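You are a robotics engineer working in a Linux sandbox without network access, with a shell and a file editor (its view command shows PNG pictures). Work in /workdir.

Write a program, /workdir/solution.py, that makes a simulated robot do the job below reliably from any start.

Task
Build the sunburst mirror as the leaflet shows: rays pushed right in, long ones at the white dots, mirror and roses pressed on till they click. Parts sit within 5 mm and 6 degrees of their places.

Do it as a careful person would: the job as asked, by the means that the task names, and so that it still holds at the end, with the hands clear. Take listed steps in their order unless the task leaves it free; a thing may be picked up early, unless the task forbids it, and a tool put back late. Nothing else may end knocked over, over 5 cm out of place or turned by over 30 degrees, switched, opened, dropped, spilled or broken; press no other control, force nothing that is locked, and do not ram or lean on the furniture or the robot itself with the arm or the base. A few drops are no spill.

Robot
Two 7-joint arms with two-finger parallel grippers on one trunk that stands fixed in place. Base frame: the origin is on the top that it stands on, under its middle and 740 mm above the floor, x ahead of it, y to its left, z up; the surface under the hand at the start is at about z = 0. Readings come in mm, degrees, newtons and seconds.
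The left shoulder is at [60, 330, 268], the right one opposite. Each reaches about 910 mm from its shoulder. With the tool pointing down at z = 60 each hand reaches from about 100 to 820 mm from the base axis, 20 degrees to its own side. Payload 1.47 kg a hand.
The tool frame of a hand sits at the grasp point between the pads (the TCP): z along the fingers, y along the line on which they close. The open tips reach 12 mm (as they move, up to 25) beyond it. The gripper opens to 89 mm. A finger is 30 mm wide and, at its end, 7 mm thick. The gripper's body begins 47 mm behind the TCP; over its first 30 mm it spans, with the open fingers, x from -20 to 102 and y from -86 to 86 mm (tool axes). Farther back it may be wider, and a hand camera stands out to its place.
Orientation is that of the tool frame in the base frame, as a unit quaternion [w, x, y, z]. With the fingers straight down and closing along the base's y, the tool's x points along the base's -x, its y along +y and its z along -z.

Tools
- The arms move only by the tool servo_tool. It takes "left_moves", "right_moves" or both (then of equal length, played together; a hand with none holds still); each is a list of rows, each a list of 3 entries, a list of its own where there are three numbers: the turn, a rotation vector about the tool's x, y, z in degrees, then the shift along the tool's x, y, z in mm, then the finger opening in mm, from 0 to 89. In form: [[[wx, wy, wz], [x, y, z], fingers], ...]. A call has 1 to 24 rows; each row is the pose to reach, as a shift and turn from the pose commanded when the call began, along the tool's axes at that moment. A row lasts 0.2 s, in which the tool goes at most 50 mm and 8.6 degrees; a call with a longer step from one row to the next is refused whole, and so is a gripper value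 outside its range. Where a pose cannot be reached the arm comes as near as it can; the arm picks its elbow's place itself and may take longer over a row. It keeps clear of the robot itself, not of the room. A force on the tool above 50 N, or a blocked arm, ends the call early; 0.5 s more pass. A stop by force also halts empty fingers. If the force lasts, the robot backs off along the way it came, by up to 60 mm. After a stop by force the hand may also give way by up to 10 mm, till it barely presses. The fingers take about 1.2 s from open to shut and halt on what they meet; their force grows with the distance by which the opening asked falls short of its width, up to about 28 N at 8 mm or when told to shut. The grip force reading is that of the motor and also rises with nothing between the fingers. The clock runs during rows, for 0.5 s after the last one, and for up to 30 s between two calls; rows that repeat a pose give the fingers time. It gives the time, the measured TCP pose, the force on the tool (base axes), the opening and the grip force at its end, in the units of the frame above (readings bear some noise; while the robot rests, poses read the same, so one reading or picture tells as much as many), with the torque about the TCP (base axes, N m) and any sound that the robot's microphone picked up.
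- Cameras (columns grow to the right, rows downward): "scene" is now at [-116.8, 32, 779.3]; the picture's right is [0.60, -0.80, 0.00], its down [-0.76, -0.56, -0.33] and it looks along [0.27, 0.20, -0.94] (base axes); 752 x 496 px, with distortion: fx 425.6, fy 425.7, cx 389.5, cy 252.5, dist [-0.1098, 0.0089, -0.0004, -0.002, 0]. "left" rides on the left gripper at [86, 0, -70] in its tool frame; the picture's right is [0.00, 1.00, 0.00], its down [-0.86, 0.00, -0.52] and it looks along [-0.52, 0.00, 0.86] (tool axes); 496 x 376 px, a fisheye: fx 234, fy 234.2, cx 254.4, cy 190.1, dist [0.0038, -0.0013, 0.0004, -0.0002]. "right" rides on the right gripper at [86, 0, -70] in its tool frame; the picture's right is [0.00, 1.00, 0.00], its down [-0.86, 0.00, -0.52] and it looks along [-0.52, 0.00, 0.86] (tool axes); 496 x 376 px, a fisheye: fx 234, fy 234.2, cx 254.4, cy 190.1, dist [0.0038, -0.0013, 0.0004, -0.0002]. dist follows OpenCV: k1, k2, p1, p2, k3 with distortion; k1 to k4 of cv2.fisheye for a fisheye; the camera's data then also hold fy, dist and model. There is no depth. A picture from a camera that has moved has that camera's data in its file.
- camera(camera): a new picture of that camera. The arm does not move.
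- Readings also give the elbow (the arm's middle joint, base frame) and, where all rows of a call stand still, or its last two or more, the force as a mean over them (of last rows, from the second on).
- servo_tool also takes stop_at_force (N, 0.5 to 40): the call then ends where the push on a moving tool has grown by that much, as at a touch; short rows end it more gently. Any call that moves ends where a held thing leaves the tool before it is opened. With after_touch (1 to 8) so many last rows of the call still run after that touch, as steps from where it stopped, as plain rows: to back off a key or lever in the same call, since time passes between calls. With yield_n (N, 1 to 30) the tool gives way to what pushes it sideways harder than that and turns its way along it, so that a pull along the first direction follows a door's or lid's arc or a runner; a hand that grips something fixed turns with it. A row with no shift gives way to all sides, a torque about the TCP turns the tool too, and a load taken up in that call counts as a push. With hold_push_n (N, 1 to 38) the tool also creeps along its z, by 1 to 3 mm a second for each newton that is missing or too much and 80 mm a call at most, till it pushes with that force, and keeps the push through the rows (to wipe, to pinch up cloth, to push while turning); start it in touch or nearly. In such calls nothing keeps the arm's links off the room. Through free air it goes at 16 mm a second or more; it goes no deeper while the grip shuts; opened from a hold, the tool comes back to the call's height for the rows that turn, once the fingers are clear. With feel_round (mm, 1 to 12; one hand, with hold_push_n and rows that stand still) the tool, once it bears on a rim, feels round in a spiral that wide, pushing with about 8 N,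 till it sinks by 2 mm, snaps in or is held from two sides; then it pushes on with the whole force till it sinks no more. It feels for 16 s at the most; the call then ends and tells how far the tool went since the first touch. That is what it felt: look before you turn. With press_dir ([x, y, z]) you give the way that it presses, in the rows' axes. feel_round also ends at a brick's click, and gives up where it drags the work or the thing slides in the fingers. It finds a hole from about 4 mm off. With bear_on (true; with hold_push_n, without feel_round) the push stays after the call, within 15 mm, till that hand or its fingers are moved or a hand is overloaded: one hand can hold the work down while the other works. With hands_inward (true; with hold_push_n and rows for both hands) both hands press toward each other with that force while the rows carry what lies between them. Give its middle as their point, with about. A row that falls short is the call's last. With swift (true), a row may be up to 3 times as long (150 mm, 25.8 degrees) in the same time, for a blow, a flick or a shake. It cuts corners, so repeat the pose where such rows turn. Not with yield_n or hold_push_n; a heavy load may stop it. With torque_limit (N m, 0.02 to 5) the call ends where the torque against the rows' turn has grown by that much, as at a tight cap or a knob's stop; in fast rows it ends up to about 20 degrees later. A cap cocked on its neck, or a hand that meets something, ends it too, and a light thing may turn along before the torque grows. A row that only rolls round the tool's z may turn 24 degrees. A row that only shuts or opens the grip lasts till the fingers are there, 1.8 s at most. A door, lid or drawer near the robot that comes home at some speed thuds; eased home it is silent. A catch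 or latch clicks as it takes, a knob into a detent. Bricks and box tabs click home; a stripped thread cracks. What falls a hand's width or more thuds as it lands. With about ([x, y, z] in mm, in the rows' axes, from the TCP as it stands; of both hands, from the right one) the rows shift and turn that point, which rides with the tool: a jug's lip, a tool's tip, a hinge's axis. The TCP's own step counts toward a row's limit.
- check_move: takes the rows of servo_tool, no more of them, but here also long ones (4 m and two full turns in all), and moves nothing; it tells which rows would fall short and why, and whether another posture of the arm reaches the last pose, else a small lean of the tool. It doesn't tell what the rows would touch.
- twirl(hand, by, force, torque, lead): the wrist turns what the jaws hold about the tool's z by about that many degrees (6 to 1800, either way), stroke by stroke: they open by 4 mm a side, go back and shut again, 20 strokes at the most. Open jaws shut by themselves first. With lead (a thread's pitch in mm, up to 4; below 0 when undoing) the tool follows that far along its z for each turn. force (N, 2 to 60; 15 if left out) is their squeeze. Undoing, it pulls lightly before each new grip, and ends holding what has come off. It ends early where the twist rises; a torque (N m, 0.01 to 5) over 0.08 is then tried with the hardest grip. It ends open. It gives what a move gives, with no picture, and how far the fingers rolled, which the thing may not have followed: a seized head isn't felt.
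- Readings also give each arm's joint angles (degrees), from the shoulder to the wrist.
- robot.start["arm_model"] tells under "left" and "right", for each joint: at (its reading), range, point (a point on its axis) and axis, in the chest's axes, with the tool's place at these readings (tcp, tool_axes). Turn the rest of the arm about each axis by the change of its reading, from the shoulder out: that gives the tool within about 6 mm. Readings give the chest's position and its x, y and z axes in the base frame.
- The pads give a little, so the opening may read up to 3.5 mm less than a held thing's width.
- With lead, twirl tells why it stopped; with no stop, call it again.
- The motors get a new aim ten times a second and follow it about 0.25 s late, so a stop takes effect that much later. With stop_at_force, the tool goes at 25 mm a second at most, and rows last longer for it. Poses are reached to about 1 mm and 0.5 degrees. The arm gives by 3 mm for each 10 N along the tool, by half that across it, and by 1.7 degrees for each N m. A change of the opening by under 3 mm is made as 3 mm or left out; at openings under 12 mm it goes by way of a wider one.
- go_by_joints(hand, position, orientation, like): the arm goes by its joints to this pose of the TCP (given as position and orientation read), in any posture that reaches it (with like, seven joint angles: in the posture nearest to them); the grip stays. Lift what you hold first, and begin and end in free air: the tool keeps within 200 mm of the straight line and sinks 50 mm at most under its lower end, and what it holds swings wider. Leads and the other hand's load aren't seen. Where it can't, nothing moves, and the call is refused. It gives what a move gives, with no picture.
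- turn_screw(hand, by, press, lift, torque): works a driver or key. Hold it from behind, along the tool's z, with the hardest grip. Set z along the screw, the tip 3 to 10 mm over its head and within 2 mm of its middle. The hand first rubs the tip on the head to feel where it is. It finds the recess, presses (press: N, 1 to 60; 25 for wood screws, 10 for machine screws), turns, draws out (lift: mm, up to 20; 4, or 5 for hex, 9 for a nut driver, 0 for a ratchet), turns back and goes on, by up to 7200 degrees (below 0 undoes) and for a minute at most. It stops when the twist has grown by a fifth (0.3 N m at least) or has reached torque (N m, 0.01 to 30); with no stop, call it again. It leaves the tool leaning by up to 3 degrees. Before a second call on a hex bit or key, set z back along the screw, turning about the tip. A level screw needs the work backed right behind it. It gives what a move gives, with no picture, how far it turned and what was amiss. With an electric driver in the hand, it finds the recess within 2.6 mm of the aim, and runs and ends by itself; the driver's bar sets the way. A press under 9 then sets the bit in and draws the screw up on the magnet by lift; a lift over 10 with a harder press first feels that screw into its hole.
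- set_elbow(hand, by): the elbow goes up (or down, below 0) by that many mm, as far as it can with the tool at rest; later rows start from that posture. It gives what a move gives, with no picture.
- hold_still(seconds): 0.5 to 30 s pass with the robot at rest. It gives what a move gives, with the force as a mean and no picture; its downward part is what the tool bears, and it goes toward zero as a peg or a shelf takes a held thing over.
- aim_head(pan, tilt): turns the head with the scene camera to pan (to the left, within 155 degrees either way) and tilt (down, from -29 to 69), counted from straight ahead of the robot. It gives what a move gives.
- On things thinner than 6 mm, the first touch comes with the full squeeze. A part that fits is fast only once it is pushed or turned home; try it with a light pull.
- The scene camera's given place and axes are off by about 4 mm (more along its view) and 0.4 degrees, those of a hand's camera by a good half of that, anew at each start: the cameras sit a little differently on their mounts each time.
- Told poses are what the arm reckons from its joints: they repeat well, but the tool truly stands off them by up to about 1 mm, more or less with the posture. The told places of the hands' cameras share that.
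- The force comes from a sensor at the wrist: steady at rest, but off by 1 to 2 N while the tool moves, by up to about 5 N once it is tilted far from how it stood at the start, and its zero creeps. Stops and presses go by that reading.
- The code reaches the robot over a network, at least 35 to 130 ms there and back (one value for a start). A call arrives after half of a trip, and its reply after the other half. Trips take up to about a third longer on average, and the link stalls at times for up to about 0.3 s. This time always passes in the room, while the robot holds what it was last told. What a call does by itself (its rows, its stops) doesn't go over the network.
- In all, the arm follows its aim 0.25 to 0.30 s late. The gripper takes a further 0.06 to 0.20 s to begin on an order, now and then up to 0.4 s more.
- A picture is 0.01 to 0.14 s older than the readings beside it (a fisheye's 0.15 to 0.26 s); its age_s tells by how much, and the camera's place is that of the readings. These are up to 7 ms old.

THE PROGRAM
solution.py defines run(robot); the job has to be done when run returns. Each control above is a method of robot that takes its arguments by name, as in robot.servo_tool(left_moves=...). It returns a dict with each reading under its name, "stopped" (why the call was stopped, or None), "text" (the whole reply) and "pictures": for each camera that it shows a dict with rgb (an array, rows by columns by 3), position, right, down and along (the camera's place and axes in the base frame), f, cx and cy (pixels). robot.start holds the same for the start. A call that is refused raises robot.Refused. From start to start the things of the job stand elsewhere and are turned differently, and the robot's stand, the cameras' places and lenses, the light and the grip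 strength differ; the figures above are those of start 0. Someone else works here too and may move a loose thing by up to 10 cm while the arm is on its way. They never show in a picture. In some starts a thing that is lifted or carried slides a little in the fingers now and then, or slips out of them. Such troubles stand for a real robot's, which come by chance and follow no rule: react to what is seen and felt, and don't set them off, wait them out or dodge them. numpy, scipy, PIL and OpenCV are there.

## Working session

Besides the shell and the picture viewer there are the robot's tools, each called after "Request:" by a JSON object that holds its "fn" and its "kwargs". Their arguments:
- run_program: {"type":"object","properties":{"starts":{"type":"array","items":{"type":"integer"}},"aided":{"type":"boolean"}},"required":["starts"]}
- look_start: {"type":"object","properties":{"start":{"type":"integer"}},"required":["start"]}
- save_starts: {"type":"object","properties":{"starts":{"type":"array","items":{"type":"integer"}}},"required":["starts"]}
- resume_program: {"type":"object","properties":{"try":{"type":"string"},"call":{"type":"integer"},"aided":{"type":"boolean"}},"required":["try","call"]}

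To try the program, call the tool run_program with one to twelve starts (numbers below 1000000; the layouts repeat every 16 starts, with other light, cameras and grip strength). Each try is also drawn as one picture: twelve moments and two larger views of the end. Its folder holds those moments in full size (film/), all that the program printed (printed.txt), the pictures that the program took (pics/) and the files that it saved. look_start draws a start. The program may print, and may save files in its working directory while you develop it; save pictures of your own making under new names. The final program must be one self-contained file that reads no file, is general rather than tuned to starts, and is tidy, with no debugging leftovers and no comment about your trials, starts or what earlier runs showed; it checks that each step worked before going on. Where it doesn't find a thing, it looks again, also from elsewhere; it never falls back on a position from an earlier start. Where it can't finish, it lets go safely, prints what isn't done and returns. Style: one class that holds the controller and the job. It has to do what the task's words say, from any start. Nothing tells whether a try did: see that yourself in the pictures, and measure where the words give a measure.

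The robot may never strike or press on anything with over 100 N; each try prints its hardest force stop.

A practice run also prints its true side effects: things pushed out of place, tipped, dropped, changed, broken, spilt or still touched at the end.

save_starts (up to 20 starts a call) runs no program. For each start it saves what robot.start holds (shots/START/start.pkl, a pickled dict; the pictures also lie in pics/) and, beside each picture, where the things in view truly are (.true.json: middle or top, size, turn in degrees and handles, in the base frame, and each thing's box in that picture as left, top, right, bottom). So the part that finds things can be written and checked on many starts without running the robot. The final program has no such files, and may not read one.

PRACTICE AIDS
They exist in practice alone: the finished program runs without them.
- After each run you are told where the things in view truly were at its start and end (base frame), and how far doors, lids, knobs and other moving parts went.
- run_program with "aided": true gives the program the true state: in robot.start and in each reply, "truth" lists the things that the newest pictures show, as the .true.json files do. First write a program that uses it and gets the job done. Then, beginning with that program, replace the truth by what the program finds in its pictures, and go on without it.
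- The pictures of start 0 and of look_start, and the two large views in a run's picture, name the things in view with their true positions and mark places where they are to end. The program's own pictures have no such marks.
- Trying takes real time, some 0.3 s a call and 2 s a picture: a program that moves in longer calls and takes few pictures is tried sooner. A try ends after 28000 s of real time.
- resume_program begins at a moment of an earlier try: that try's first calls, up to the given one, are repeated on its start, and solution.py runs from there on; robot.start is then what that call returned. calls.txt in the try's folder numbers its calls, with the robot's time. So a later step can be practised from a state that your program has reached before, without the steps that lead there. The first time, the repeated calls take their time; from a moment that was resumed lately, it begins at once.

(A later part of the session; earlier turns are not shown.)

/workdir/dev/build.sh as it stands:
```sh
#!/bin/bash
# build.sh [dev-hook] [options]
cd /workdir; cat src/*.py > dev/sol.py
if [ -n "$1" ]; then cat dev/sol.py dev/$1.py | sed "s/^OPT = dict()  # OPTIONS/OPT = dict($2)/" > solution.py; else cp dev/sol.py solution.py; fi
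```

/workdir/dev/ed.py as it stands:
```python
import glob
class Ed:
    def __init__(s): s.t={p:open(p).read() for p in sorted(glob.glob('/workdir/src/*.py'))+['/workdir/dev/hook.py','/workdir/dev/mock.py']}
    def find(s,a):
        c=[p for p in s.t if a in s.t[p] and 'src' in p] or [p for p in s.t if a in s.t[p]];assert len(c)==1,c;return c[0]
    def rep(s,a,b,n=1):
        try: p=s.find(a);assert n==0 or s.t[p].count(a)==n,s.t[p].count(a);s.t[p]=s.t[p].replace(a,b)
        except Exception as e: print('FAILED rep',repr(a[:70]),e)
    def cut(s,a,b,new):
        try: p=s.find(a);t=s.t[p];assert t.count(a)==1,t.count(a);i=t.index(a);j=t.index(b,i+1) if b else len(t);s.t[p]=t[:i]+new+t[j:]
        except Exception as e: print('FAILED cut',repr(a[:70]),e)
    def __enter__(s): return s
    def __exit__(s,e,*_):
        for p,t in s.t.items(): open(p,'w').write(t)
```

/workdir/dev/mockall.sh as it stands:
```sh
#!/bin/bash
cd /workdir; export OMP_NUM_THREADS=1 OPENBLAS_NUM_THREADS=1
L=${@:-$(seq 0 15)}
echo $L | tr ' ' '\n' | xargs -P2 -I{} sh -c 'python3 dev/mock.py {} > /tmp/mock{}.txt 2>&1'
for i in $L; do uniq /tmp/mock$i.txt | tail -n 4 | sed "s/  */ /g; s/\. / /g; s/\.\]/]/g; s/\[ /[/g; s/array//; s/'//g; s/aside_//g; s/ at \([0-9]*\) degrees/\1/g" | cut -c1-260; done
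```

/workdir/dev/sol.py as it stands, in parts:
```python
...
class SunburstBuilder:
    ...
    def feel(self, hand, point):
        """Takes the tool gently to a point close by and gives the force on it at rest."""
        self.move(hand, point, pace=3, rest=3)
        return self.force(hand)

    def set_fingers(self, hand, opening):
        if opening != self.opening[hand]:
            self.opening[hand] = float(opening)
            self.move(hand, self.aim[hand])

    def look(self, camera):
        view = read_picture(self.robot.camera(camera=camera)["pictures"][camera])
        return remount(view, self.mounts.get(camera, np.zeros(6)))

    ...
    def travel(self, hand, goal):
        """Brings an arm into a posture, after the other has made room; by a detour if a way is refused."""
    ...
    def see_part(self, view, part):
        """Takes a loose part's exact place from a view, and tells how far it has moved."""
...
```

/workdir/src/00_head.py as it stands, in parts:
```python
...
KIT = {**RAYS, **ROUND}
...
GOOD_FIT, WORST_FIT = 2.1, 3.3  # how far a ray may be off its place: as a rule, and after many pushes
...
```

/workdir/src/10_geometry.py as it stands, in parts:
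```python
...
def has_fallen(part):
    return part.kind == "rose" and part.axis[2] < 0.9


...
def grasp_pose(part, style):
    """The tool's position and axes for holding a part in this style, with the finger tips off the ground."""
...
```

```bash
cd /workdir && cat src/00_head.py && sed -n 170,213p src/30_class.py && grep -n "def has_fallen" -A8 src/*.py && grep -n "def grip_styles" -A45 src/*.py
```

```text
"""Builds the sunburst mirror: six long rays, six short rays, the mirror, then three roses.

The table is surveyed with all three cameras, the hub is carried to a place where the whole star
fits, and each part is then found again close up, fitted and checked. Lengths are in mm and angles
in degrees, in the base frame unless said otherwise.
"""
from copy import copy, deepcopy
from itertools import product
from types import SimpleNamespace as Record

import cv2
import numpy as np
from scipy import ndimage
from scipy.optimize import least_squares
from scipy.spatial.transform import Rotation

HANDS = ("left", "right")
UP = np.array([0.0, 0.0, 1.0])

# The kit.
HUB_RADIUS, HUB_TOP = 66.0, 22.5
DOT_RING, DOT_Z = 60.0, 23.0
PEG_RING, PEG_TOP = 48.0, 33.0
HOLE_Z, HOLE_BOTTOM, HOLE_DEPTH = 12.3, 44.0, 22.0
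FUNNEL_DEPTH, FUNNEL_SLOPE = 12.0, 0.2
ROD_RADIUS, RACK_Z, RACK_PITCH, RAIL_WIDTH = 4.0, 18.0, 40.0, 12.0
BEAD_RING, BEAD_Z = 26.7, 12.4
SOCKET_RADIUS, PETALS_Z, FALLEN_Z = 8.7, 23.5, 14.0
RAYS = {
    "long": Record(length=161.0, rod=136.0, head_at=149.0, head_radius=10.0, grip_at=82.0,
                   rails=(37.0, 121.0), colour="pink", glare=0.6, width=8.0, opening=26, closing=0),
    "short": Record(length=106.0, rod=89.0, head_at=98.0, head_radius=8.0, grip_at=54.0,
                    rails=(25.0, 81.0), colour="white", glare=1.2, width=8.0, opening=26, closing=0),
}
ROUND = {
    "hub": Record(radius=HUB_RADIUS, height=PEG_TOP, waist=24.5, grip_z=46.5, ground=21.5,
                  width=10.0, opening=36, closing=0),
    "mirror": Record(radius=29.0, height=11.0, waist=6.0, grip_z=25.0, ground=1.0,
                     width=57.6, opening=72, closing=0, pressing=44, hardest=38),
    "rose": Record(radius=16.5, height=29.0, waist=20.0, grip_z=27.0, ground=1.0,
                   width=31.5, opening=48, closing=28, pressing=0, hardest=17),
}
KIT = {**RAYS, **ROUND}
STAGES = ("long", "short", "mirror", "rose")
LEAFLET = Record(width=424.0, depth=202.0, ridge=137.0, height=270.0)
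VASE = Record(radius=37.0, height=150.0, mouth=10.5)

# The robot. Link shapes are those of the right arm; the left arm is its mirror image.
SHOULDER = {"left": np.array([60.0, 330.0, 268.0]), "right": np.array([60.0, -330.0, 268.0])}
JOINT_SIGN = {"left": np.array([-1.0, 1, -1, 1, -1, 1, -1]), "right": np.ones(7)}
JOINT_LOW = np.array([-175.0, -116, -175, -3, -175, -95, -175])
JOINT_HIGH = np.array([175.0, 118, 175, 181, 175, 178, 175])
JOINT_OFFSET = np.array([[0, 0, 0], [0, 0, 0], [0, 0, 293], [52.5, 0, 0], [-77.5, 0, 342.5],
                         [0, 0, 0], [-76, 0, 97.0]])
FLANGE_TO_TCP, FINGER_TIP = 150.0, 25.0
LINK_CAPSULES = [
    (0, (0, 0, -250), (0, 0, 0), 48), (0, (0, 0, -200), (0, 0, -200), 59), (0, (0, 30, -15), (0, 50, 0), 49),
    (1, (0, 85, 0), (0, 85, 110), 40), (1, (0, 55, 115), (0, 0, 125), 44),
    (1, (0, 0, 160), (0, 0, 200), 44), (2, (20, 20, -50), (45, 40, -10), 42),
    (2, (52, 0, 0), (52, -65, 0), 42), (3, (-25, -65, 30), (-77, -65, 90), 38),
    (3, (-77, 0, 100), (-77, 0, 180), 44), (4, (0, -5, -135), (0, -15, -100), 40),
    (4, (0, -60, -80), (0, -60, 0), 34), (5, (0, -10, 0), (0, 20, 0), 42),
    (5, (-76, 0, -5), (-76, 0, 70), 42), (6, (0, 0, -135), (0, 0, -95), 38),
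    (6, (0, -28, -72), (0, 28, -72), 30), (6, (50, 0, -82), (88, 0, -76), 22),
    (6, (-42, 0, -92), (-42, 0, -92), 25),
]
MAST_CAPSULES = [((0, 0, 0), (0, 0, 20), 52), ((-75, 0, 70), (60, 0, 70), 30),
                 ((0, 0, 80), (-100, 0, 750), 28), ((-110, 0, 780), (-110, 0, 820), 75)]
SURVEYING = (-30.0, 0, 115, 0, 89, 0)  # all joints but the first
PARKED = np.array([-90.0, -5, 0, 95, 0, 90, 0])
LEEWAY = np.array([5, 0, 0, 0, 27, 8])  # how much of each of the clearances may be given up at need
CAMERA_AT = np.array([86.0, 0, -70])
ARM_GIVE, GRIP_GIVE = 0.25, 0.3  # mm for each newton: the arm sideways, a held ray at its tip

# The way of working.
SAFE_Z = 60.0  # all that lies on the table is lower
LANE = 25.0  # a ray sets out this far from its place
DROOP = 20.0  # the rays of a lifted hub hang down by up to this much
OVERSHOOT = 0.2  # a ray is pushed this much past the bottom of its hole
FLATS = 8.25  # a rod that reads wider is gripped across its edges, and so is turned wrong for its hole
GOOD_FIT, WORST_FIT = 2.1, 3.3  # how far a ray may be off its place: as a rule, and after many pushes
ROOMY = 7.0  # a lane with less room than this is opened by sliding the hub
RACK_SHIFT, RACK_TURN = 37.0, 23.0  # a rack may be moved this far to make room
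DETOUR = 55.0  # the cost of laying a part down to take it anew
PATIENCE = 24  # steps in a row that may pass without another part getting home
MOST_STEPS, MOST_TROUBLES = 140, 14
        failures = sum(goal.hand == hand and norm(goal.position - path[-1]) < 20 and norm(goal.axes - axes).max() < 0.15
                       for goal in self.shunned)
        return Record(hand=hand, joints=joints[0], cost=cost[0] + 40 * failures, spare=(spare[0] + LEEWAY).min(),
                      path=path, axes=axes, balls=balls)

    def plan_grasp(self, hand, part, style, slabs, hub=None):
        """A plan to take a part or to put it there; with a hub, to fit it after a look at that hub."""
        pose = grasp_pose(part, style)
        if pose is None:
            return None
        position, axes = pose
        opening = KIT[part.kind].width + 10 if hub else KIT[part.kind].opening
        gap = finger_gap(slabs, position, axes, opening)
        if gap < 1:
            return None
        path = [position, position + 12 * UP - 62 * axes[:, 2]]
        if hub:
            out = position + part.way_in * part.axis if part.kind in RAYS else position
            sight = axes @ (-0.26, 0, 0.97)
            eye = hub.at + HUB_TOP * UP + sight * (position[2] + 135) / sight[2]
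            path = [position, out, out + 76 * UP, eye - axes @ CAMERA_AT]
        centres, radii = np.hsplit(part_balls(part), [3])
        room = np.minimum(self.to_tall_things(centres), leaflet_distance(self.scene.leaflet, centres))
        load = np.c_[(centres - position) @ axes, np.minimum(radii[:, 0], room - 5)]
        balls = arm_balls(hand, opening if hub else max(opening, 44), load)
        plan = self.plan_reach(hand, path, axes, balls, 0 if hub else None)
        if plan:
            plan.style, plan.cost = style, plan.cost + style.cost + 25 * np.exp(-gap / 3)
        return plan

    def plan_grasps(self, part, slabs, hands=HANDS, hub=None, plain=True):
        """The best plan for each hand and family of grasps that is worth having."""
        plans = {}
        for hand in hands:
            if norm((middle_of(part) - SHOULDER[hand])[:2]) > 900:
                continue
            for style in grasp_styles(part):
                key = hand, style.family if plain else None
                if (style.plain or not plain) and (key not in plans or style.cost + 8 < plans[key].cost):
                    plan = self.plan_grasp(hand, part, style, slabs, hub)
                    if plan and (key not in plans or plan.cost < plans[key].cost):
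                        plans[key] = plan
        return plans

src/10_geometry.py:280:def has_fallen(part):
src/10_geometry.py-281-    return part.kind == "rose" and part.axis[2] < 0.9
src/10_geometry.py-282-
src/10_geometry.py-283-
src/10_geometry.py-284-def lean_of(part):
src/10_geometry.py-285-    """How a part that lies on something is turned out of the level."""
src/10_geometry.py-286-    return getattr(part, "lean", np.eye(3))
src/10_geometry.py-287-
src/10_geometry.py-288-
```

```bash
cd /workdir && sed -n 276,348p src/10_geometry.py; ls runs | tail -30; cat /tmp/fin.py; cat /tmp/ends.py; cat /tmp/end030.txt | head -3
```

```text
def middle_of(part):
    return part.at + part.axis * RAYS[part.kind].length / 2 if part.kind in RAYS else part.at


def has_fallen(part):
    return part.kind == "rose" and part.axis[2] < 0.9


def lean_of(part):
    """How a part that lies on something is turned out of the level."""
    return getattr(part, "lean", np.eye(3))


def part_balls(part):
    """Balls (x, y, z, radius) that fill a part."""
    if part.kind in RAYS:
        ray = RAYS[part.kind]
        rod = [(*(part.at + along * part.axis), 6) for along in np.linspace(5, ray.rod - 15, 5)]
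        return np.array(rod + [(*(part.at + ray.head_at * part.axis), ray.head_radius + 2)])
    if part.kind == "rose":
        petals = part.at + ROUND["rose"].waist * UP
        return np.array([(*petals, 17), (*(petals - 13 * part.axis), 9)])
    rim = ROUND[part.kind].radius - 9
    ways = heading(np.arange(0, 360, 30 if rim > 30 else 60))
    return np.array([(*(part.at + lean_of(part) @ (10 * UP + rim * way)), 10) for way in ways])


def cheapest(plans, goals=None):
    """The cheapest of these plans or None; with goals, of those that lead on to one, its cost included."""
    if goals:
        plans = {key: Record(**{**vars(plans[key]), "cost": plans[key].cost + goals[key].cost}, goal=goals[key])
                 for key in plans if key in goals}
    return min(plans.values(), key=lambda plan: plan.cost, default=None)


def grasp_styles(part):
    """Ways to hold a part. Only plain ones serve for fitting it; those of one family hold it alike.

    A fallen rose is taken with the tool leaning one way, and laid down with it leaning the other way.
    """
    if part.kind in RAYS:
        styles = [Record(spin=spin, pitch=pitch, roll=roll, slide=slide, family=(spin, pitch),
                         plain=not (roll or slide) and abs(pitch) < 20,
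                         cost=spin / 180 * 10 + abs(roll) * 0.9 + abs(pitch) * 0.6 + abs(slide) * 0.6)
                  for spin in (0, 180) for pitch in (0, 15, -15, 30, -30) for roll in (0, 10, -10, 20, -20)
                  for slide in (0, 25, -25) if not (slide and roll)]
    elif has_fallen(part):
        styles = [Record(spin=yaw_of(part.axis) - part.yaw + spin, pitch=first, roll=0, slide=0, family=0, plain=False,
                         righting=second - first, cost=140 - 2 * abs(second - first))
                  for spin, first, second in ((0, -24, 42), (0, -12, 42), (0, 0, 42), (180, 42, -24), (180, 28, -24))]
    else:
        styles = [Record(spin=spin, pitch=pitch, roll=0, slide=0, family=0, plain=not pitch, cost=abs(pitch) * 0.7)
                  for spin in range(0, 360, 30) for pitch in (0, 14, -14, 28, -28, 42, -42)]
    return sorted(styles, key=lambda style: style.cost)


def grasp_pose(part, style):
    """The tool's position and axes for holding a part in this style, with the finger tips off the ground."""
    if part.kind in RAYS:
        forward = part.axis * (1 if style.spin else -1)
        axes = tool_down(yaw_of(forward), np.degrees(np.arcsin(forward[2])), style.roll) @ turn(1, style.pitch)
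        contact = part.at + (RAYS[part.kind].grip_at + style.slide) * part.axis
        depth, ground, opening = FINGER_TIP - 8, 1.0, 18
    else:
        shape = ROUND[part.kind]
        axes = tool_down(part.yaw + style.spin, style.pitch)
        contact = part.at + shape.waist * UP + (0 if has_fallen(part) else 7) * np.sign(style.pitch) * axes[:, 0]
        depth, ground, opening = shape.grip_z - shape.waist, max(part.at[2], 0) + shape.ground, shape.width
    lowest = (finger_reach(opening) - depth) * -axes[2, 2] + 15 * abs(axes[2, 0]) + (opening / 2 + 7) * abs(axes[2, 1])
    depth += max(ground - (contact[2] - lowest), 0) / -axes[2, 2]
    if depth > finger_reach(opening):
        return None
    return part.at + lean_of(part) @ (contact - depth * axes[:, 2] - part.at), lean_of(part) @ axes
027_start8
028_start31
029_start31
030_start32
030_start33
030_start34
030_start35
030_start36
030_start37
030_start39
030_start41
030_start42
030_start45
030_start46
030_start47
031_start35
032_start35
033_start35
034_start38
034_start40
034_start43
034_start44
034_start48
034_start50
034_start51
034_start52
034_start55
034_start57
034_start58
034_start61
import sys;sys.path.insert(0,'/workdir/dev')
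from st import *
for d in sorted(glob.glob('/workdir/runs/'+sys.argv[1]+'_*')):
    L=open(d+'/log.txt',errors='ignore').read()
    print(d[-11:],{k:L.count(k) for k in ('PUSH','SETHUB','PRESS','TROUBLE','REFUSED',' lay ','SQUARE','judge','thud','!! posture')},re.findall(r'TROUBLE (.{20,40})',L)[:3])
import sys,numpy as np
wrap=lambda a,p=360:(a+p/2)%p-p/2
hd=lambda a:np.array([np.cos(np.radians(a)),np.sin(np.radians(a))])
for l in open(sys.argv[1]):
    s,r=l.split(':');G=[np.array([x.split() for x in g.split(',')],float) for g in r.split('|')];h=G[0][0];o=[];rad=[]
    for g,R,off in ((G[1],124.5,0),(G[2],97,30)):
        for t in g:
            y=np.degrees(np.arctan2(*(t[:2]-h[:2])[::-1]));y0=y-wrap(y-h[2]-off,60);d=t[:2]-h[:2]-R*hd(y0)
            o.append((np.hypot(np.hypot(*d),2),np.hypot(wrap(t[2]-y0),1 if off==0 else 2.7)));rad.append(d@hd(y0))
    o=np.array(o);ro=[]
    for t in G[4]:
        y=np.degrees(np.arctan2(*(t[:2]-h[:2])[::-1]));ro.append(np.hypot(*(t-h[:2]-48*hd(y-wrap(y-h[2],120)))))
    print(s,'ray mm',np.sort(o[:,0])[-3:].round(1),'out',np.max(rad).round(1),'deg',o[:,1].max().round(1),'mirror',np.hypot(*(G[3][0]-h[:2])),'roses',np.round(ro,1))
32: 344 670 -58|469 674 2,403 782 62,285 560 -119,410 564 -58,216 667 -179,276 776 122|430 625 -26,347 573 -88,261 618 -149,258 715 152,339 769 93,426 722 33|344 670|370 628,295 668
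33: -68 -801 -60|-193 -802 -180,58 -800 1,-6 -693 61,-131 -692 120,-127 -911 -118,-3 -907 -58|16 -751 32,-70 -703 92,-152 -752 149,-151 -851 -149,-66 -898 -88,17 -848 -28|-68 -801|-43 -844,-44 -759
34: 367 322 93|476 263 -29,372 198 -87,260 256 -149,359 447 94,472 390 33,255 381 152|464 326 1,418 240 -59,323 236 -117,270 318 -178,313 405 123,411 409 63|367 322|325 296,364 371
```

```bash
cd /workdir && cat /tmp/q1.py; ls runs/034_start38; grep -n -E "judge|PUSH|FIT|PRESS" runs/034_start38/log.txt | tail -60 | cut -c1-160
```

```text
import sys,re,glob,numpy as np
for d in sorted(glob.glob('/workdir/runs/'+sys.argv[1]+'_*')):
    L=[l[12:].strip() for l in open(d+'/log.txt',errors='ignore')];out=[];cur=None
    for l in L:
        m=re.match(r'(FIT|PUSH|SETHUB) (\S+) (\S+) ?(\S*)',l)
        if m: cur=[m[1][0]+(m[2][0]+m[3] if m[1]!='SETHUB' else '')+(f'({m[4]})' if m[1]=='PUSH' else ''),None,None,False];out.append(cur)
        m=re.match(r'hub \[(.*?)\] (\S+)',l)
        if m and cur:
            p=np.array([*m[1].split(),m[2]],float)
            if not cur[3]: cur[1]=p
            elif cur[2] is None: cur[2]=p
        if l.startswith('feel-end') and cur and cur[1] is not None: cur[3]=True
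    print(d[-2:],' '.join(c[0]+('' if c[2] is None or c[1] is None else (lambda e:f':{np.hypot(*e[:2]):.0f}/{abs(e[2]):.0f}' if np.hypot(*e[:2])>2 or abs(e[2])>1 else '')(c[2]-c[1])) for c in out));print()
calls.txt
film
film.png
log.txt
pics
printed.txt
replies.pkl
solution.py
state1026.pkl
state1057.pkl
state110.pkl
state1117.pkl
state1138.pkl
state1156.pkl
state1175.pkl
state1196.pkl
state1212.pkl
state1227.pkl
state1247.pkl
state1263.pkl
state1275.pkl
state1291.pkl
state130.pkl
state1310.pkl
state1326.pkl
state1344.pkl
state1355.pkl
state159.pkl
state193.pkl
state221.pkl
state251.pkl
state289.pkl
state29.pkl
state304.pkl
state340.pkl
state348.pkl
state377.pkl
state39.pkl
state405.pkl
state434.pkl
state477.pkl
state495.pkl
state516.pkl
state534.pkl
state562.pkl
state58.pkl
state586.pkl
state622.pkl
state648.pkl
state681.pkl
state700.pkl
state720.pkl
state73.pkl
state736.pkl
state755.pkl
state773.pkl
state795.pkl
state82.pkl
state825.pkl
state841.pkl
state870.pkl
state883.pkl
state905.pkl
state921.pkl
state936.pkl
state945.pkl
state96.pkl
state989.pkl
state997.pkl
world29.pkl
443: 901 1645.5    judge long 180 (True, np.False_, np.float64(2.764464197058767)) (np.float64(2.764464197058767), np.float64(2.404173690086899))
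445: 905 1650.9    judge long 180 (True, np.False_, np.float64(2.5939085242998225)) (np.float64(2.5939085242998225), np.float64(2.4802678866341332))
447: 905 1650.9 PUSH long 300 5.3
456: 921 1677.9 PUSH long 180 2.6
467: 945 1717.8 FIT mirror 0
495: 993 1788.9    judge long 180 (True, np.False_, np.float64(3.286207721065524)) (np.float64(3.286207721065524), np.float64(-0.3474282395682539))
499: 997 1798.2 FIT rose 0
520:1026 1845.1 FIT rose 120
539:1055 1891.3    judge long 180 (True, np.False_, np.float64(3.9017838431619247)) (np.float64(3.9017838431619247), np.float64(-0.7411310855863049))
542:1057 1893.8 FIT rose 240
565:1101 1965.8    judge long 180 (True, np.False_, np.float64(5.17540538171368)) (np.float64(5.17540538171368), np.float64(0.012741031353490315))
566:1101 1965.8    judge long 300 (True, np.False_, np.float64(1.943564346264095)) (np.float64(1.943564346264095), np.float64(-2.927378115047244))
567:1101 1965.8    judge short 150 (True, np.False_, np.float64(1.7449121561614447)) (np.float64(1.7449121561614447), np.float64(1.8913809951312708))
569:1104 1969.9    judge long 180 (True, np.False_, np.float64(3.9779120339376397)) (np.float64(3.9779120339376397), np.float64(-0.2627907750330062))
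570:1104 1969.9    judge long 240 (True, np.False_, np.float64(3.326222320708982)) (np.float64(3.326222320708982), np.float64(-1.7425049375502173))
571:1104 1969.9    judge short 150 (True, np.False_, np.float64(2.2883680915299864)) (np.float64(2.2883680915299864), np.float64(1.47352651476967))
572:1104 1969.9    judge short 210 (True, np.False_, np.float64(2.8695238218356254)) (np.float64(2.8695238218356254), np.float64(0.04468984346343127))
574:1106 1975.7    judge long 0 (True, np.False_, np.float64(-0.24919170764451837)) (np.float64(-0.24919170764451837), np.float64(-2.4072168300685868))
575:1106 1975.7    judge long 240 (True, np.False_, np.float64(4.554352424174244)) (np.float64(4.554352424174244), np.float64(-1.9239311740503569))
576:1106 1975.7    judge long 300 (True, np.False_, np.float64(0.36857972308753084)) (np.float64(0.36857972308753084), np.float64(-3.013298947895767))
577:1106 1975.7    judge short 270 (True, np.False_, np.float64(2.2424930603146835)) (np.float64(2.2424930603146835), np.float64(-1.8878693586579032))
579:1108 1981.0    judge short 150 (True, np.False_, np.float64(2.160609002381773)) (np.float64(2.160609002381773), np.float64(1.6430712967247585))
581:1112 1986.3    judge long 240 (True, np.False_, np.float64(3.187345147299912)) (np.float64(3.187345147299912), np.float64(-2.3082710628104515))
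582:1112 1986.3    judge short 270 (True, np.False_, np.float64(2.3059036758457383)) (np.float64(2.3059036758457383), np.float64(-1.8561947609515983))
585:1117 1995.5    judge short 270 (True, np.False_, np.float64(2.1205555754214886)) (np.float64(2.1205555754214886), np.float64(-1.9929225420252243))
587:1117 1995.5 PUSH long 180 4.0
593:1132 2021.0    judge long 120 (True, np.False_, np.float64(2.2647699663696828)) (np.float64(2.2647699663696828), np.float64(2.03927225111098))
594:1132 2021.0    judge short 210 (True, np.False_, np.float64(2.779727986710438)) (np.float64(2.779727986710438), np.float64(0.19349910154886904))
596:1134 2023.7    judge long 120 (True, np.False_, np.float64(1.3005302516363284)) (np.float64(1.3005302516363284), np.float64(2.845687569159303))
597:1134 2023.7    judge short 90 (True, np.False_, np.float64(1.2797542336469945)) (np.float64(1.2797542336469945), np.float64(1.69672998605939))
599:1136 2027.2    judge short 210 (True, np.False_, np.float64(2.6849679966375506)) (np.float64(2.6849679966375506), np.float64(-0.11571059638886504))
602:1138 2031.0 PUSH long 240 3.8
611:1156 2058.4 PUSH long 120 1.3
618:1173 2089.2    judge long 60 (True, np.False_, np.float64(0.29860439967937424)) (np.float64(0.29860439967937424), np.float64(2.217412524464814))
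620:1175 2091.7    judge long 60 (True, np.False_, np.float64(0.34593947961838845)) (np.float64(0.34593947961838845), np.float64(2.4855811653622846))
622:1175 2091.7 PUSH long 300 1.2
628:1190 2116.5    judge long 0 (True, np.False_, np.float64(0.21807480121491218)) (np.float64(0.21807480121491218), np.float64(-2.4923660541383343))
629:1190 2116.5    judge long 240 (True, np.False_, np.float64(3.2766029063229167)) (np.float64(3.2766029063229167), np.float64(-0.9464742385294841))
631:1192 2119.1    judge long 0 (True, np.False_, np.float64(0.40142197623608417)) (np.float64(0.40142197623608417), np.float64(-2.2440307345620503))
635:1196 2126.7 PUSH long 0 0.4
643:1212 2153.9 PUSH short 270 3.5
650:1227 2179.2 PUSH short 210 3.3
660:1245 2209.4    judge short 90 (True, np.False_, np.float64(1.588677531620445)) (np.float64(1.588677531620445), np.float64(1.8199615482104743))
663:1247 2212.1 PUSH short 150 2.7
672:1265 2244.0    judge long 60 (True, np.False_, np.float64(1.9363965821300582)) (np.float64(1.9363965821300582), np.float64(2.276784878685315))
674:1267 2246.6    judge long 60 (True, np.False_, np.float64(0.49839538607747)) (np.float64(0.49839538607747), np.float64(2.238301991654506))
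675:1267 2246.6    judge long 120 (True, np.False_, np.float64(1.154507532465065)) (np.float64(1.154507532465065), np.float64(2.8742561911780906))
676:1267 2246.6    judge short 90 (True, np.False_, np.float64(1.2109362226282598)) (np.float64(1.2109362226282598), np.float64(1.761949159196956))
678:1269 2249.1    judge long 180 (True, np.False_, np.float64(3.6296462421659337)) (np.float64(3.6296462421659337), np.float64(2.476206355118819))
680:1271 2251.8    judge long 180 (True, np.False_, np.float64(3.488717915878351)) (np.float64(3.488717915878351), np.float64(2.214725031182889))
681:1271 2251.8    judge long 240 (True, np.False_, np.float64(4.070298352911534)) (np.float64(4.070298352911534), np.float64(0.425663530971181))
683:1275 2257.8    judge long 240 (True, np.False_, np.float64(4.384813567342998)) (np.float64(4.384813567342998), np.float64(-0.46669645449384145))
685:1275 2257.8 PUSH long 240 4.4
693:1291 2286.6 PUSH long 180 3.9
700:1308 2317.0    judge long 120 (True, np.False_, np.float64(1.3044702202230585)) (np.float64(1.3044702202230585), np.float64(2.642190464404621))
702:1310 2319.8    judge long 120 (True, np.False_, np.float64(-0.30712065158198576)) (np.float64(-0.30712065158198576), np.float64(3.0889400987581404))
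704:1310 2319.8 PUSH long 120 -0.3
712:1326 2348.1 PUSH long 60 -0.0
719:1342 2374.5    judge short 90 (True, np.False_, np.float64(1.3439275611442951)) (np.float64(1.3439275611442951), np.float64(1.9665811604452097))
724:1348 2383.3    judge short 90 (True, np.False_, np.float64(1.2739531098979)) (np.float64(1.2739531098979), np.float64(1.8784507404825022))
```

```bash
cd /workdir && cat > /tmp/e1.py <<'EOF'
import sys
sys.path.insert(0,'/workdir/dev')
from ed import Ed
with Ed() as e:
    e.rep('''            if place.kind == "short":  # it may wedge unless it has settled in the hole by itself
                self.set_fingers(hand, 18)
                self.set_fingers(hand, 0)
                self.feel(hand, self.aim[hand])
''','')
    e.rep('''        hand, shape = plan.hand, KIT[part.kind]
        self.set_fingers(hand, max(shape.opening, 44))
        self.travel(hand, plan.joints)
        if self.see_part(self.look(hand), part) > 9 or not grasp_pose(part, plan.style):
            return False
''','''        hand, shape, fallen = plan.hand, KIT[part.kind], has_fallen(part)
        self.set_fingers(hand, max(shape.opening, 44))
        self.travel(hand, plan.joints)
        moved = self.see_part(self.look(hand), part)
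        if moved > 9 or has_fallen(part) != fallen or not grasp_pose(part, plan.style):
            return False
''')
    e.rep('GOOD_FIT, WORST_FIT = 2.1, 3.3','GOOD_FIT, WORST_FIT = 2.5, 3.3')
    e.rep('''        limit = min(GOOD_FIT + 0.2 * place.pushes + (1.0 if can_wait else 0), WORST_FIT)
''','''        limit = WORST_FIT if can_wait else min(GOOD_FIT + 0.25 * place.pushes, WORST_FIT)
''')
    e.rep('''            except (RuntimeError, ValueError, self.robot.Refused) as trouble:
''','''            except Exception as trouble:  # whatever it was, the hands have to be freed
''')
EOF
dev/py /tmp/e1.py && tail -40 runs/034_start55/log.txt | cut -c1-200; cat runs/034_start55/printed.txt | tail -20
```

```text
 947 1678.0   hub [ -20.9 -741.6] -1.57 moved 0.8 n5 mf0.07 
 947 1678.0   sits mirror 240 True [ 0.3  0.  25.4] [0.9 0.  0. ]
 949 1683.1       feel [ -22.8 -742.6   60.1] [-0.2  0.2  0.3] [-1.46, 0.72, -0.49]
 950 1684.5       feel [ -22.6 -742.4   57.9] [0.  0.4 0.1] [-1.57, 0.59, -0.49]
 951 1685.9       feel [ -22.9 -742.6   55.9] [-0.3  0.2  0.1] [-1.38, 0.67, -0.55]
 952 1687.3       feel [ -22.7 -742.6   53.7] [-0.1  0.2 -0.1] [-1.51, 0.71, -0.46]
 953 1688.7       feel [ -22.5 -742.3   51.4] [ 0.1  0.5 -0.4] [-1.42, 0.83, -0.43]
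 954 1690.1       feel [ -22.7 -742.6   50.1] [-0.1  0.2  0.3] [-1.54, 0.61, -0.39]
 955 1691.5       feel [ -22.8 -743.    49.2] [-0.2 -0.2  1.4] [-1.33, -0.73, -3.44]
 956 1692.9       feel [ -22.9 -743.    49.2] [-0.3 -0.6  3.4] [-0.25, -1.82, -7.79]
 957 1694.3       feel [ -22.9 -743.1   49.1] [-0.7 -1.3  5.3] [-1.15, -2.71, -12.01]
 958 1695.8       feel [ -22.9 -743.1   49. ] [-0.8 -2.1  7.2] [-1.27, -2.26, -15.48]
 959 1697.2       feel [ -22.9 -743.2   48.9] [-0.8 -3.   9.1] [-0.99, -4.49, -20.43]
 960 1697.2 !! servo_tool None ['heard: snap']
 960 1698.6       feel [ -22.7 -742.5   47.7] [-0.7 -3.6  9.9] [-1.21, -2.76, -21.6]
 961 1700.6       feel [ -22.7 -742.6   47.8] [-0.2  0.1  0.4] [-1.62, 0.07, -1.22]
 961 1700.6       feel-end [-1.62, 0.07, -1.22]
 966 1706.0   hub [ -20.6 -742.5] -1.7 moved 1.1 n6 mf0.08 
 966 1706.0   inspect l0:0.1 l60:2.4/2 l120:0.5/2 l180:1.9/2 l240:0.2/2 l300:2.5 s30:1.6 s90:0.4 s150:0.9 s210:1.6 s270:1.4 s330:0.2 m0:0.0
 968 1708.5   hub [ -20.2 -742.7] -1.66 moved 0.4 n5 mf0.19 
 970 1715.2   hub [ -20.4 -742.1] -1.73 moved 0.7 n6 mf0.88 
 972 1719.0   hub [ -21.1 -742.5] -1.8 moved 0.9 n5 mf0.11 
 972 1719.0   inspect l0:-0.0 l60:2.0/2 l120:0.4 l180:2.9 l240:0.1 l300:1.8 s30:1.6 s90:1.2 s150:1.1 s210:2.2 s270:1.0 s330:0.2 m0:0.0
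 972 1719.0 FIT rose 60
 972 1719.0  take rose right [ 294. -708.    0.] [0, 0, 0, 0] 8
 975 1724.5   part rose [ 293.4 -708.3    0. ] moved 0.6 mf0.0 
 979 1730.3       grip 28 32.0 8.5
 981 1731.9 !! go_by_joints stopped (right hand): the held thing left the tool; the commanded pose is now the measured one []
 981 1731.9 !! posture [-109.5   -8.4   10.2  142.1    2.1   46.2   21. ] [-77.6, -0.5, -0.4, 137.0, 1.3, 43.3, -22.6]
 981 1733.6 TROUBLE a part (rose) slipped out of the fingers
 981 1733.6 explore
1011 1773.7   hub [ -20.4 -742.4] -1.76 moved 1.4 n5 mf0.15 
1013 1779.5   hub [ -20.8 -742.1] -1.69 moved 0.6 n5 mf0.23 
1015 1783.1   hub [ -21.4 -742.4] -1.78 moved 0.7 n5 mf0.11 
1015 1783.1   inspect l0:-0.2 l60:2.0/2 l120:0.2 l180:2.8 l240:0.1 l300:1.7 s30:1.7 s90:1.0 s150:0.7 s210:2.3 s270:1.1 s330:0.1 m0:0.0 r60:EMPTY r180:EMPTY r300:EMPTY
1015 1783.1 scene [  82. -240.    0.] [358. 704.] [ -56. -162.    0.] -180 [(array([-139. ,  329.7,    0. ]), 37.0)] ['long', 'short'] rrr
1015 1783.1 FIT rose 60
1015 1783.1  take rose right [ 220. -746.    0.] [0, 0, 0, 0] 19
1018 1791.3   part rose [ 223.  -748.7   -6. ] moved 8.1 mf134.5 
1022 1797.8       grip 28 32.8 11.0
Looking again: the right arm did not get there.
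Looking again: a part (rose) slipped out of the fingers.
Traceback (most recent call last):
  File "solution.py", line 2023, in fit
    goal = self.fetch(parts, goals)
  File "solution.py", line 1810, in fetch
    elif self.take(part, plan):
         ~~~~~~~~~^^^^^^^^^^^^
  File "solution.py", line 1703, in take
    righted = self.held.axes @ turn(1, plan.style.righting)
                                       ^^^^^^^^^^^^^^^^^^^
AttributeError: 'types.SimpleNamespace' object has no attribute 'righting'
calls 1023 real 2485 cpu 136
```

```bash
cd /workdir && grep -n "def measure_rose" -B2 -A45 src/20_vision.py; grep -n "def measure_socket" -A25 src/20_vision.py; ls runs/034_start55/pics | tail -8
```

```text
487-
488-
489:def measure_rose(view, near):
490-    """The exact place and the axis of a rose, upright or fallen, near this point; or None."""
491-    centre, area = blob_centre(view, view.petal + view.green, at_height(near, 16), 30)
492-    if area < 450:
493-        return None
494-    if blob_centre(view, view.green, centre, 30)[1] > 50:
495-        fits = [match_rose(view, centre, turn(2, yaw) @ turn(1, tilt) @ UP)
496-                for tilt in (66, 105, 125, 145, 165) for yaw in range(0, 360, 10)]
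497-        fallen = min(fits, key=lambda fit: fit.misfit)
498-        if fallen.misfit < 0.7 * match_rose(view, centre, UP).misfit:
499-            return fallen
500-    return Record(at=at_height(blob_centre(view, view.rose, at_height(near, PETALS_Z), 23)[0], 0), axis=UP)
501-
502-
503-def measure_socket(view, near):
504-    """The exact place of a held rose, from the edge of its green socket that faces the camera; or None."""
505-    stations, way = np.arange(18, -4, -0.25), heading(yaw_of(view.eye - near))
506-    green = sample(view, view.green, near + stations[:, None] * way)
507-    edge = falling_edge(stations, 1 - green, 0.5) if green.sum() > 8 else None
508-    return None if edge is None else near + (edge - SOCKET_RADIUS) * way
509-
510-
511-def find_racks(table, rays):
512-    """For each kind of ray that lies side by side, the rails of its rack as slabs."""
513-    rails = {}
514-    for kind, shape in RAYS.items():
515-        own = [ray for ray in rays if ray.kind == kind]
516-        rows = [[other for other in own if other.axis @ ray.axis > 0.99 and abs((other.at - ray.at) @ ray.axis) < 22
517-                 and norm(other.at - ray.at) < 5.5 * RACK_PITCH] for ray in own]
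518-        row = max(rows, key=len, default=[])
519-        if len(row) < 3:
520-            continue
521-        axis = heading(yaw_of(np.mean([ray.axis for ray in row], 0)))
522-        across = np.cross(UP, axis)
523-        places = np.array([ray.at @ across for ray in row])
524-        gaps = 5 - round(np.ptp(places) / RACK_PITCH)
525-        start = axis * np.median([ray.at @ axis for ray in row]) + across * (places.min() + places.max()) / 2
526-        lines = start + np.multiply.outer(shape.rails, axis)[:, None] + np.linspace(-114, 114, 40)[:, None] * across
527-        lines = min((lines + (gap - gaps / 2) * RACK_PITCH * across for gap in range(max(gaps, 0) + 1)),
528-                    key=lambda moved: read_map(table, table.bare, moved).mean())
529-        rails[kind] = [(line[0, :2], line[-1, :2], 7.0, RACK_Z) for line in lines]
530-        rails[kind] += [(*lines[:, end, :2], 7.0, 6.0) for end in (0, -1)]
531-    return rails
532-
533-
534-def in_clear_view(view, point):
503:def measure_socket(view, near):
504-    """The exact place of a held rose, from the edge of its green socket that faces the camera; or None."""
505-    stations, way = np.arange(18, -4, -0.25), heading(yaw_of(view.eye - near))
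506-    green = sample(view, view.green, near + stations[:, None] * way)
507-    edge = falling_edge(stations, 1 - green, 0.5) if green.sum() > 8 else None
508-    return None if edge is None else near + (edge - SOCKET_RADIUS) * way
509-
510-
511-def find_racks(table, rays):
512-    """For each kind of ray that lies side by side, the rails of its rack as slabs."""
513-    rails = {}
514-    for kind, shape in RAYS.items():
515-        own = [ray for ray in rays if ray.kind == kind]
516-        rows = [[other for other in own if other.axis @ ray.axis > 0.99 and abs((other.at - ray.at) @ ray.axis) < 22
517-                 and norm(other.at - ray.at) < 5.5 * RACK_PITCH] for ray in own]
518-        row = max(rows, key=len, default=[])
519-        if len(row) < 3:
520-            continue
521-        axis = heading(yaw_of(np.mean([ray.axis for ray in row], 0)))
522-        across = np.cross(UP, axis)
523-        places = np.array([ray.at @ across for ray in row])
524-        gaps = 5 - round(np.ptp(places) / RACK_PITCH)
525-        start = axis * np.median([ray.at @ axis for ray in row]) + across * (places.min() + places.max()) / 2
526-        lines = start + np.multiply.outer(shape.rails, axis)[:, None] + np.linspace(-114, 114, 40)[:, None] * across
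527-        lines = min((lines + (gap - gaps / 2) * RACK_PITCH * across for gap in range(max(gaps, 0) + 1)),
528-                    key=lambda moved: read_map(table, table.bare, moved).mean())
968_right.json
968_right.png
980_right.json
980_right.png
983_right.json
983_right.png
995_right.json
995_right.png
```

```bash
cd /workdir && dev/mockall.sh 0 1 2>&1 | tail -8; dev/build.sh && python3 /tmp/lint.py; grep -c hook solution.py; tail -5 solution.py; awk 'length>120' solution.py | wc -l; wc -l solution.py
```

```text
The sunburst mirror is built.
0 (([344., 680]), np.float64(1.0), 84, 48) {hub: 1, long: 1, rose: 1} l7 l96 l18 l8 l38 l15 l13 l7 l6 l6 l11 l9 l8 l3 l4 l34 l8 calls 405 worst [8 -0 29 4 24 3] top 172 t 12 47
The sunburst mirror is built.
1 (([-68., -792]), np.float64(3.0), 94, 32) {hub: 1, short: 1, rose: 2} r37 r8 r10 r8 r9 r16 r9 r5 r7 r8 r10 r9 r8 r38 r36 r8 r5 calls 412 worst [9 1 2 30 24 10] top 240 t 11 49
unused globals ['run']
unused methods ['__init__']
unused fields {'white', 'lean'}
no doc ['best_fit', 'misfit', '__init__', 'spare']
0
        print(f"Not fitted: {', '.join(undone)}." if undone else "The sunburst mirror is built.")


def run(robot):
    SunburstBuilder(robot).build()
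0
2204 solution.py
```

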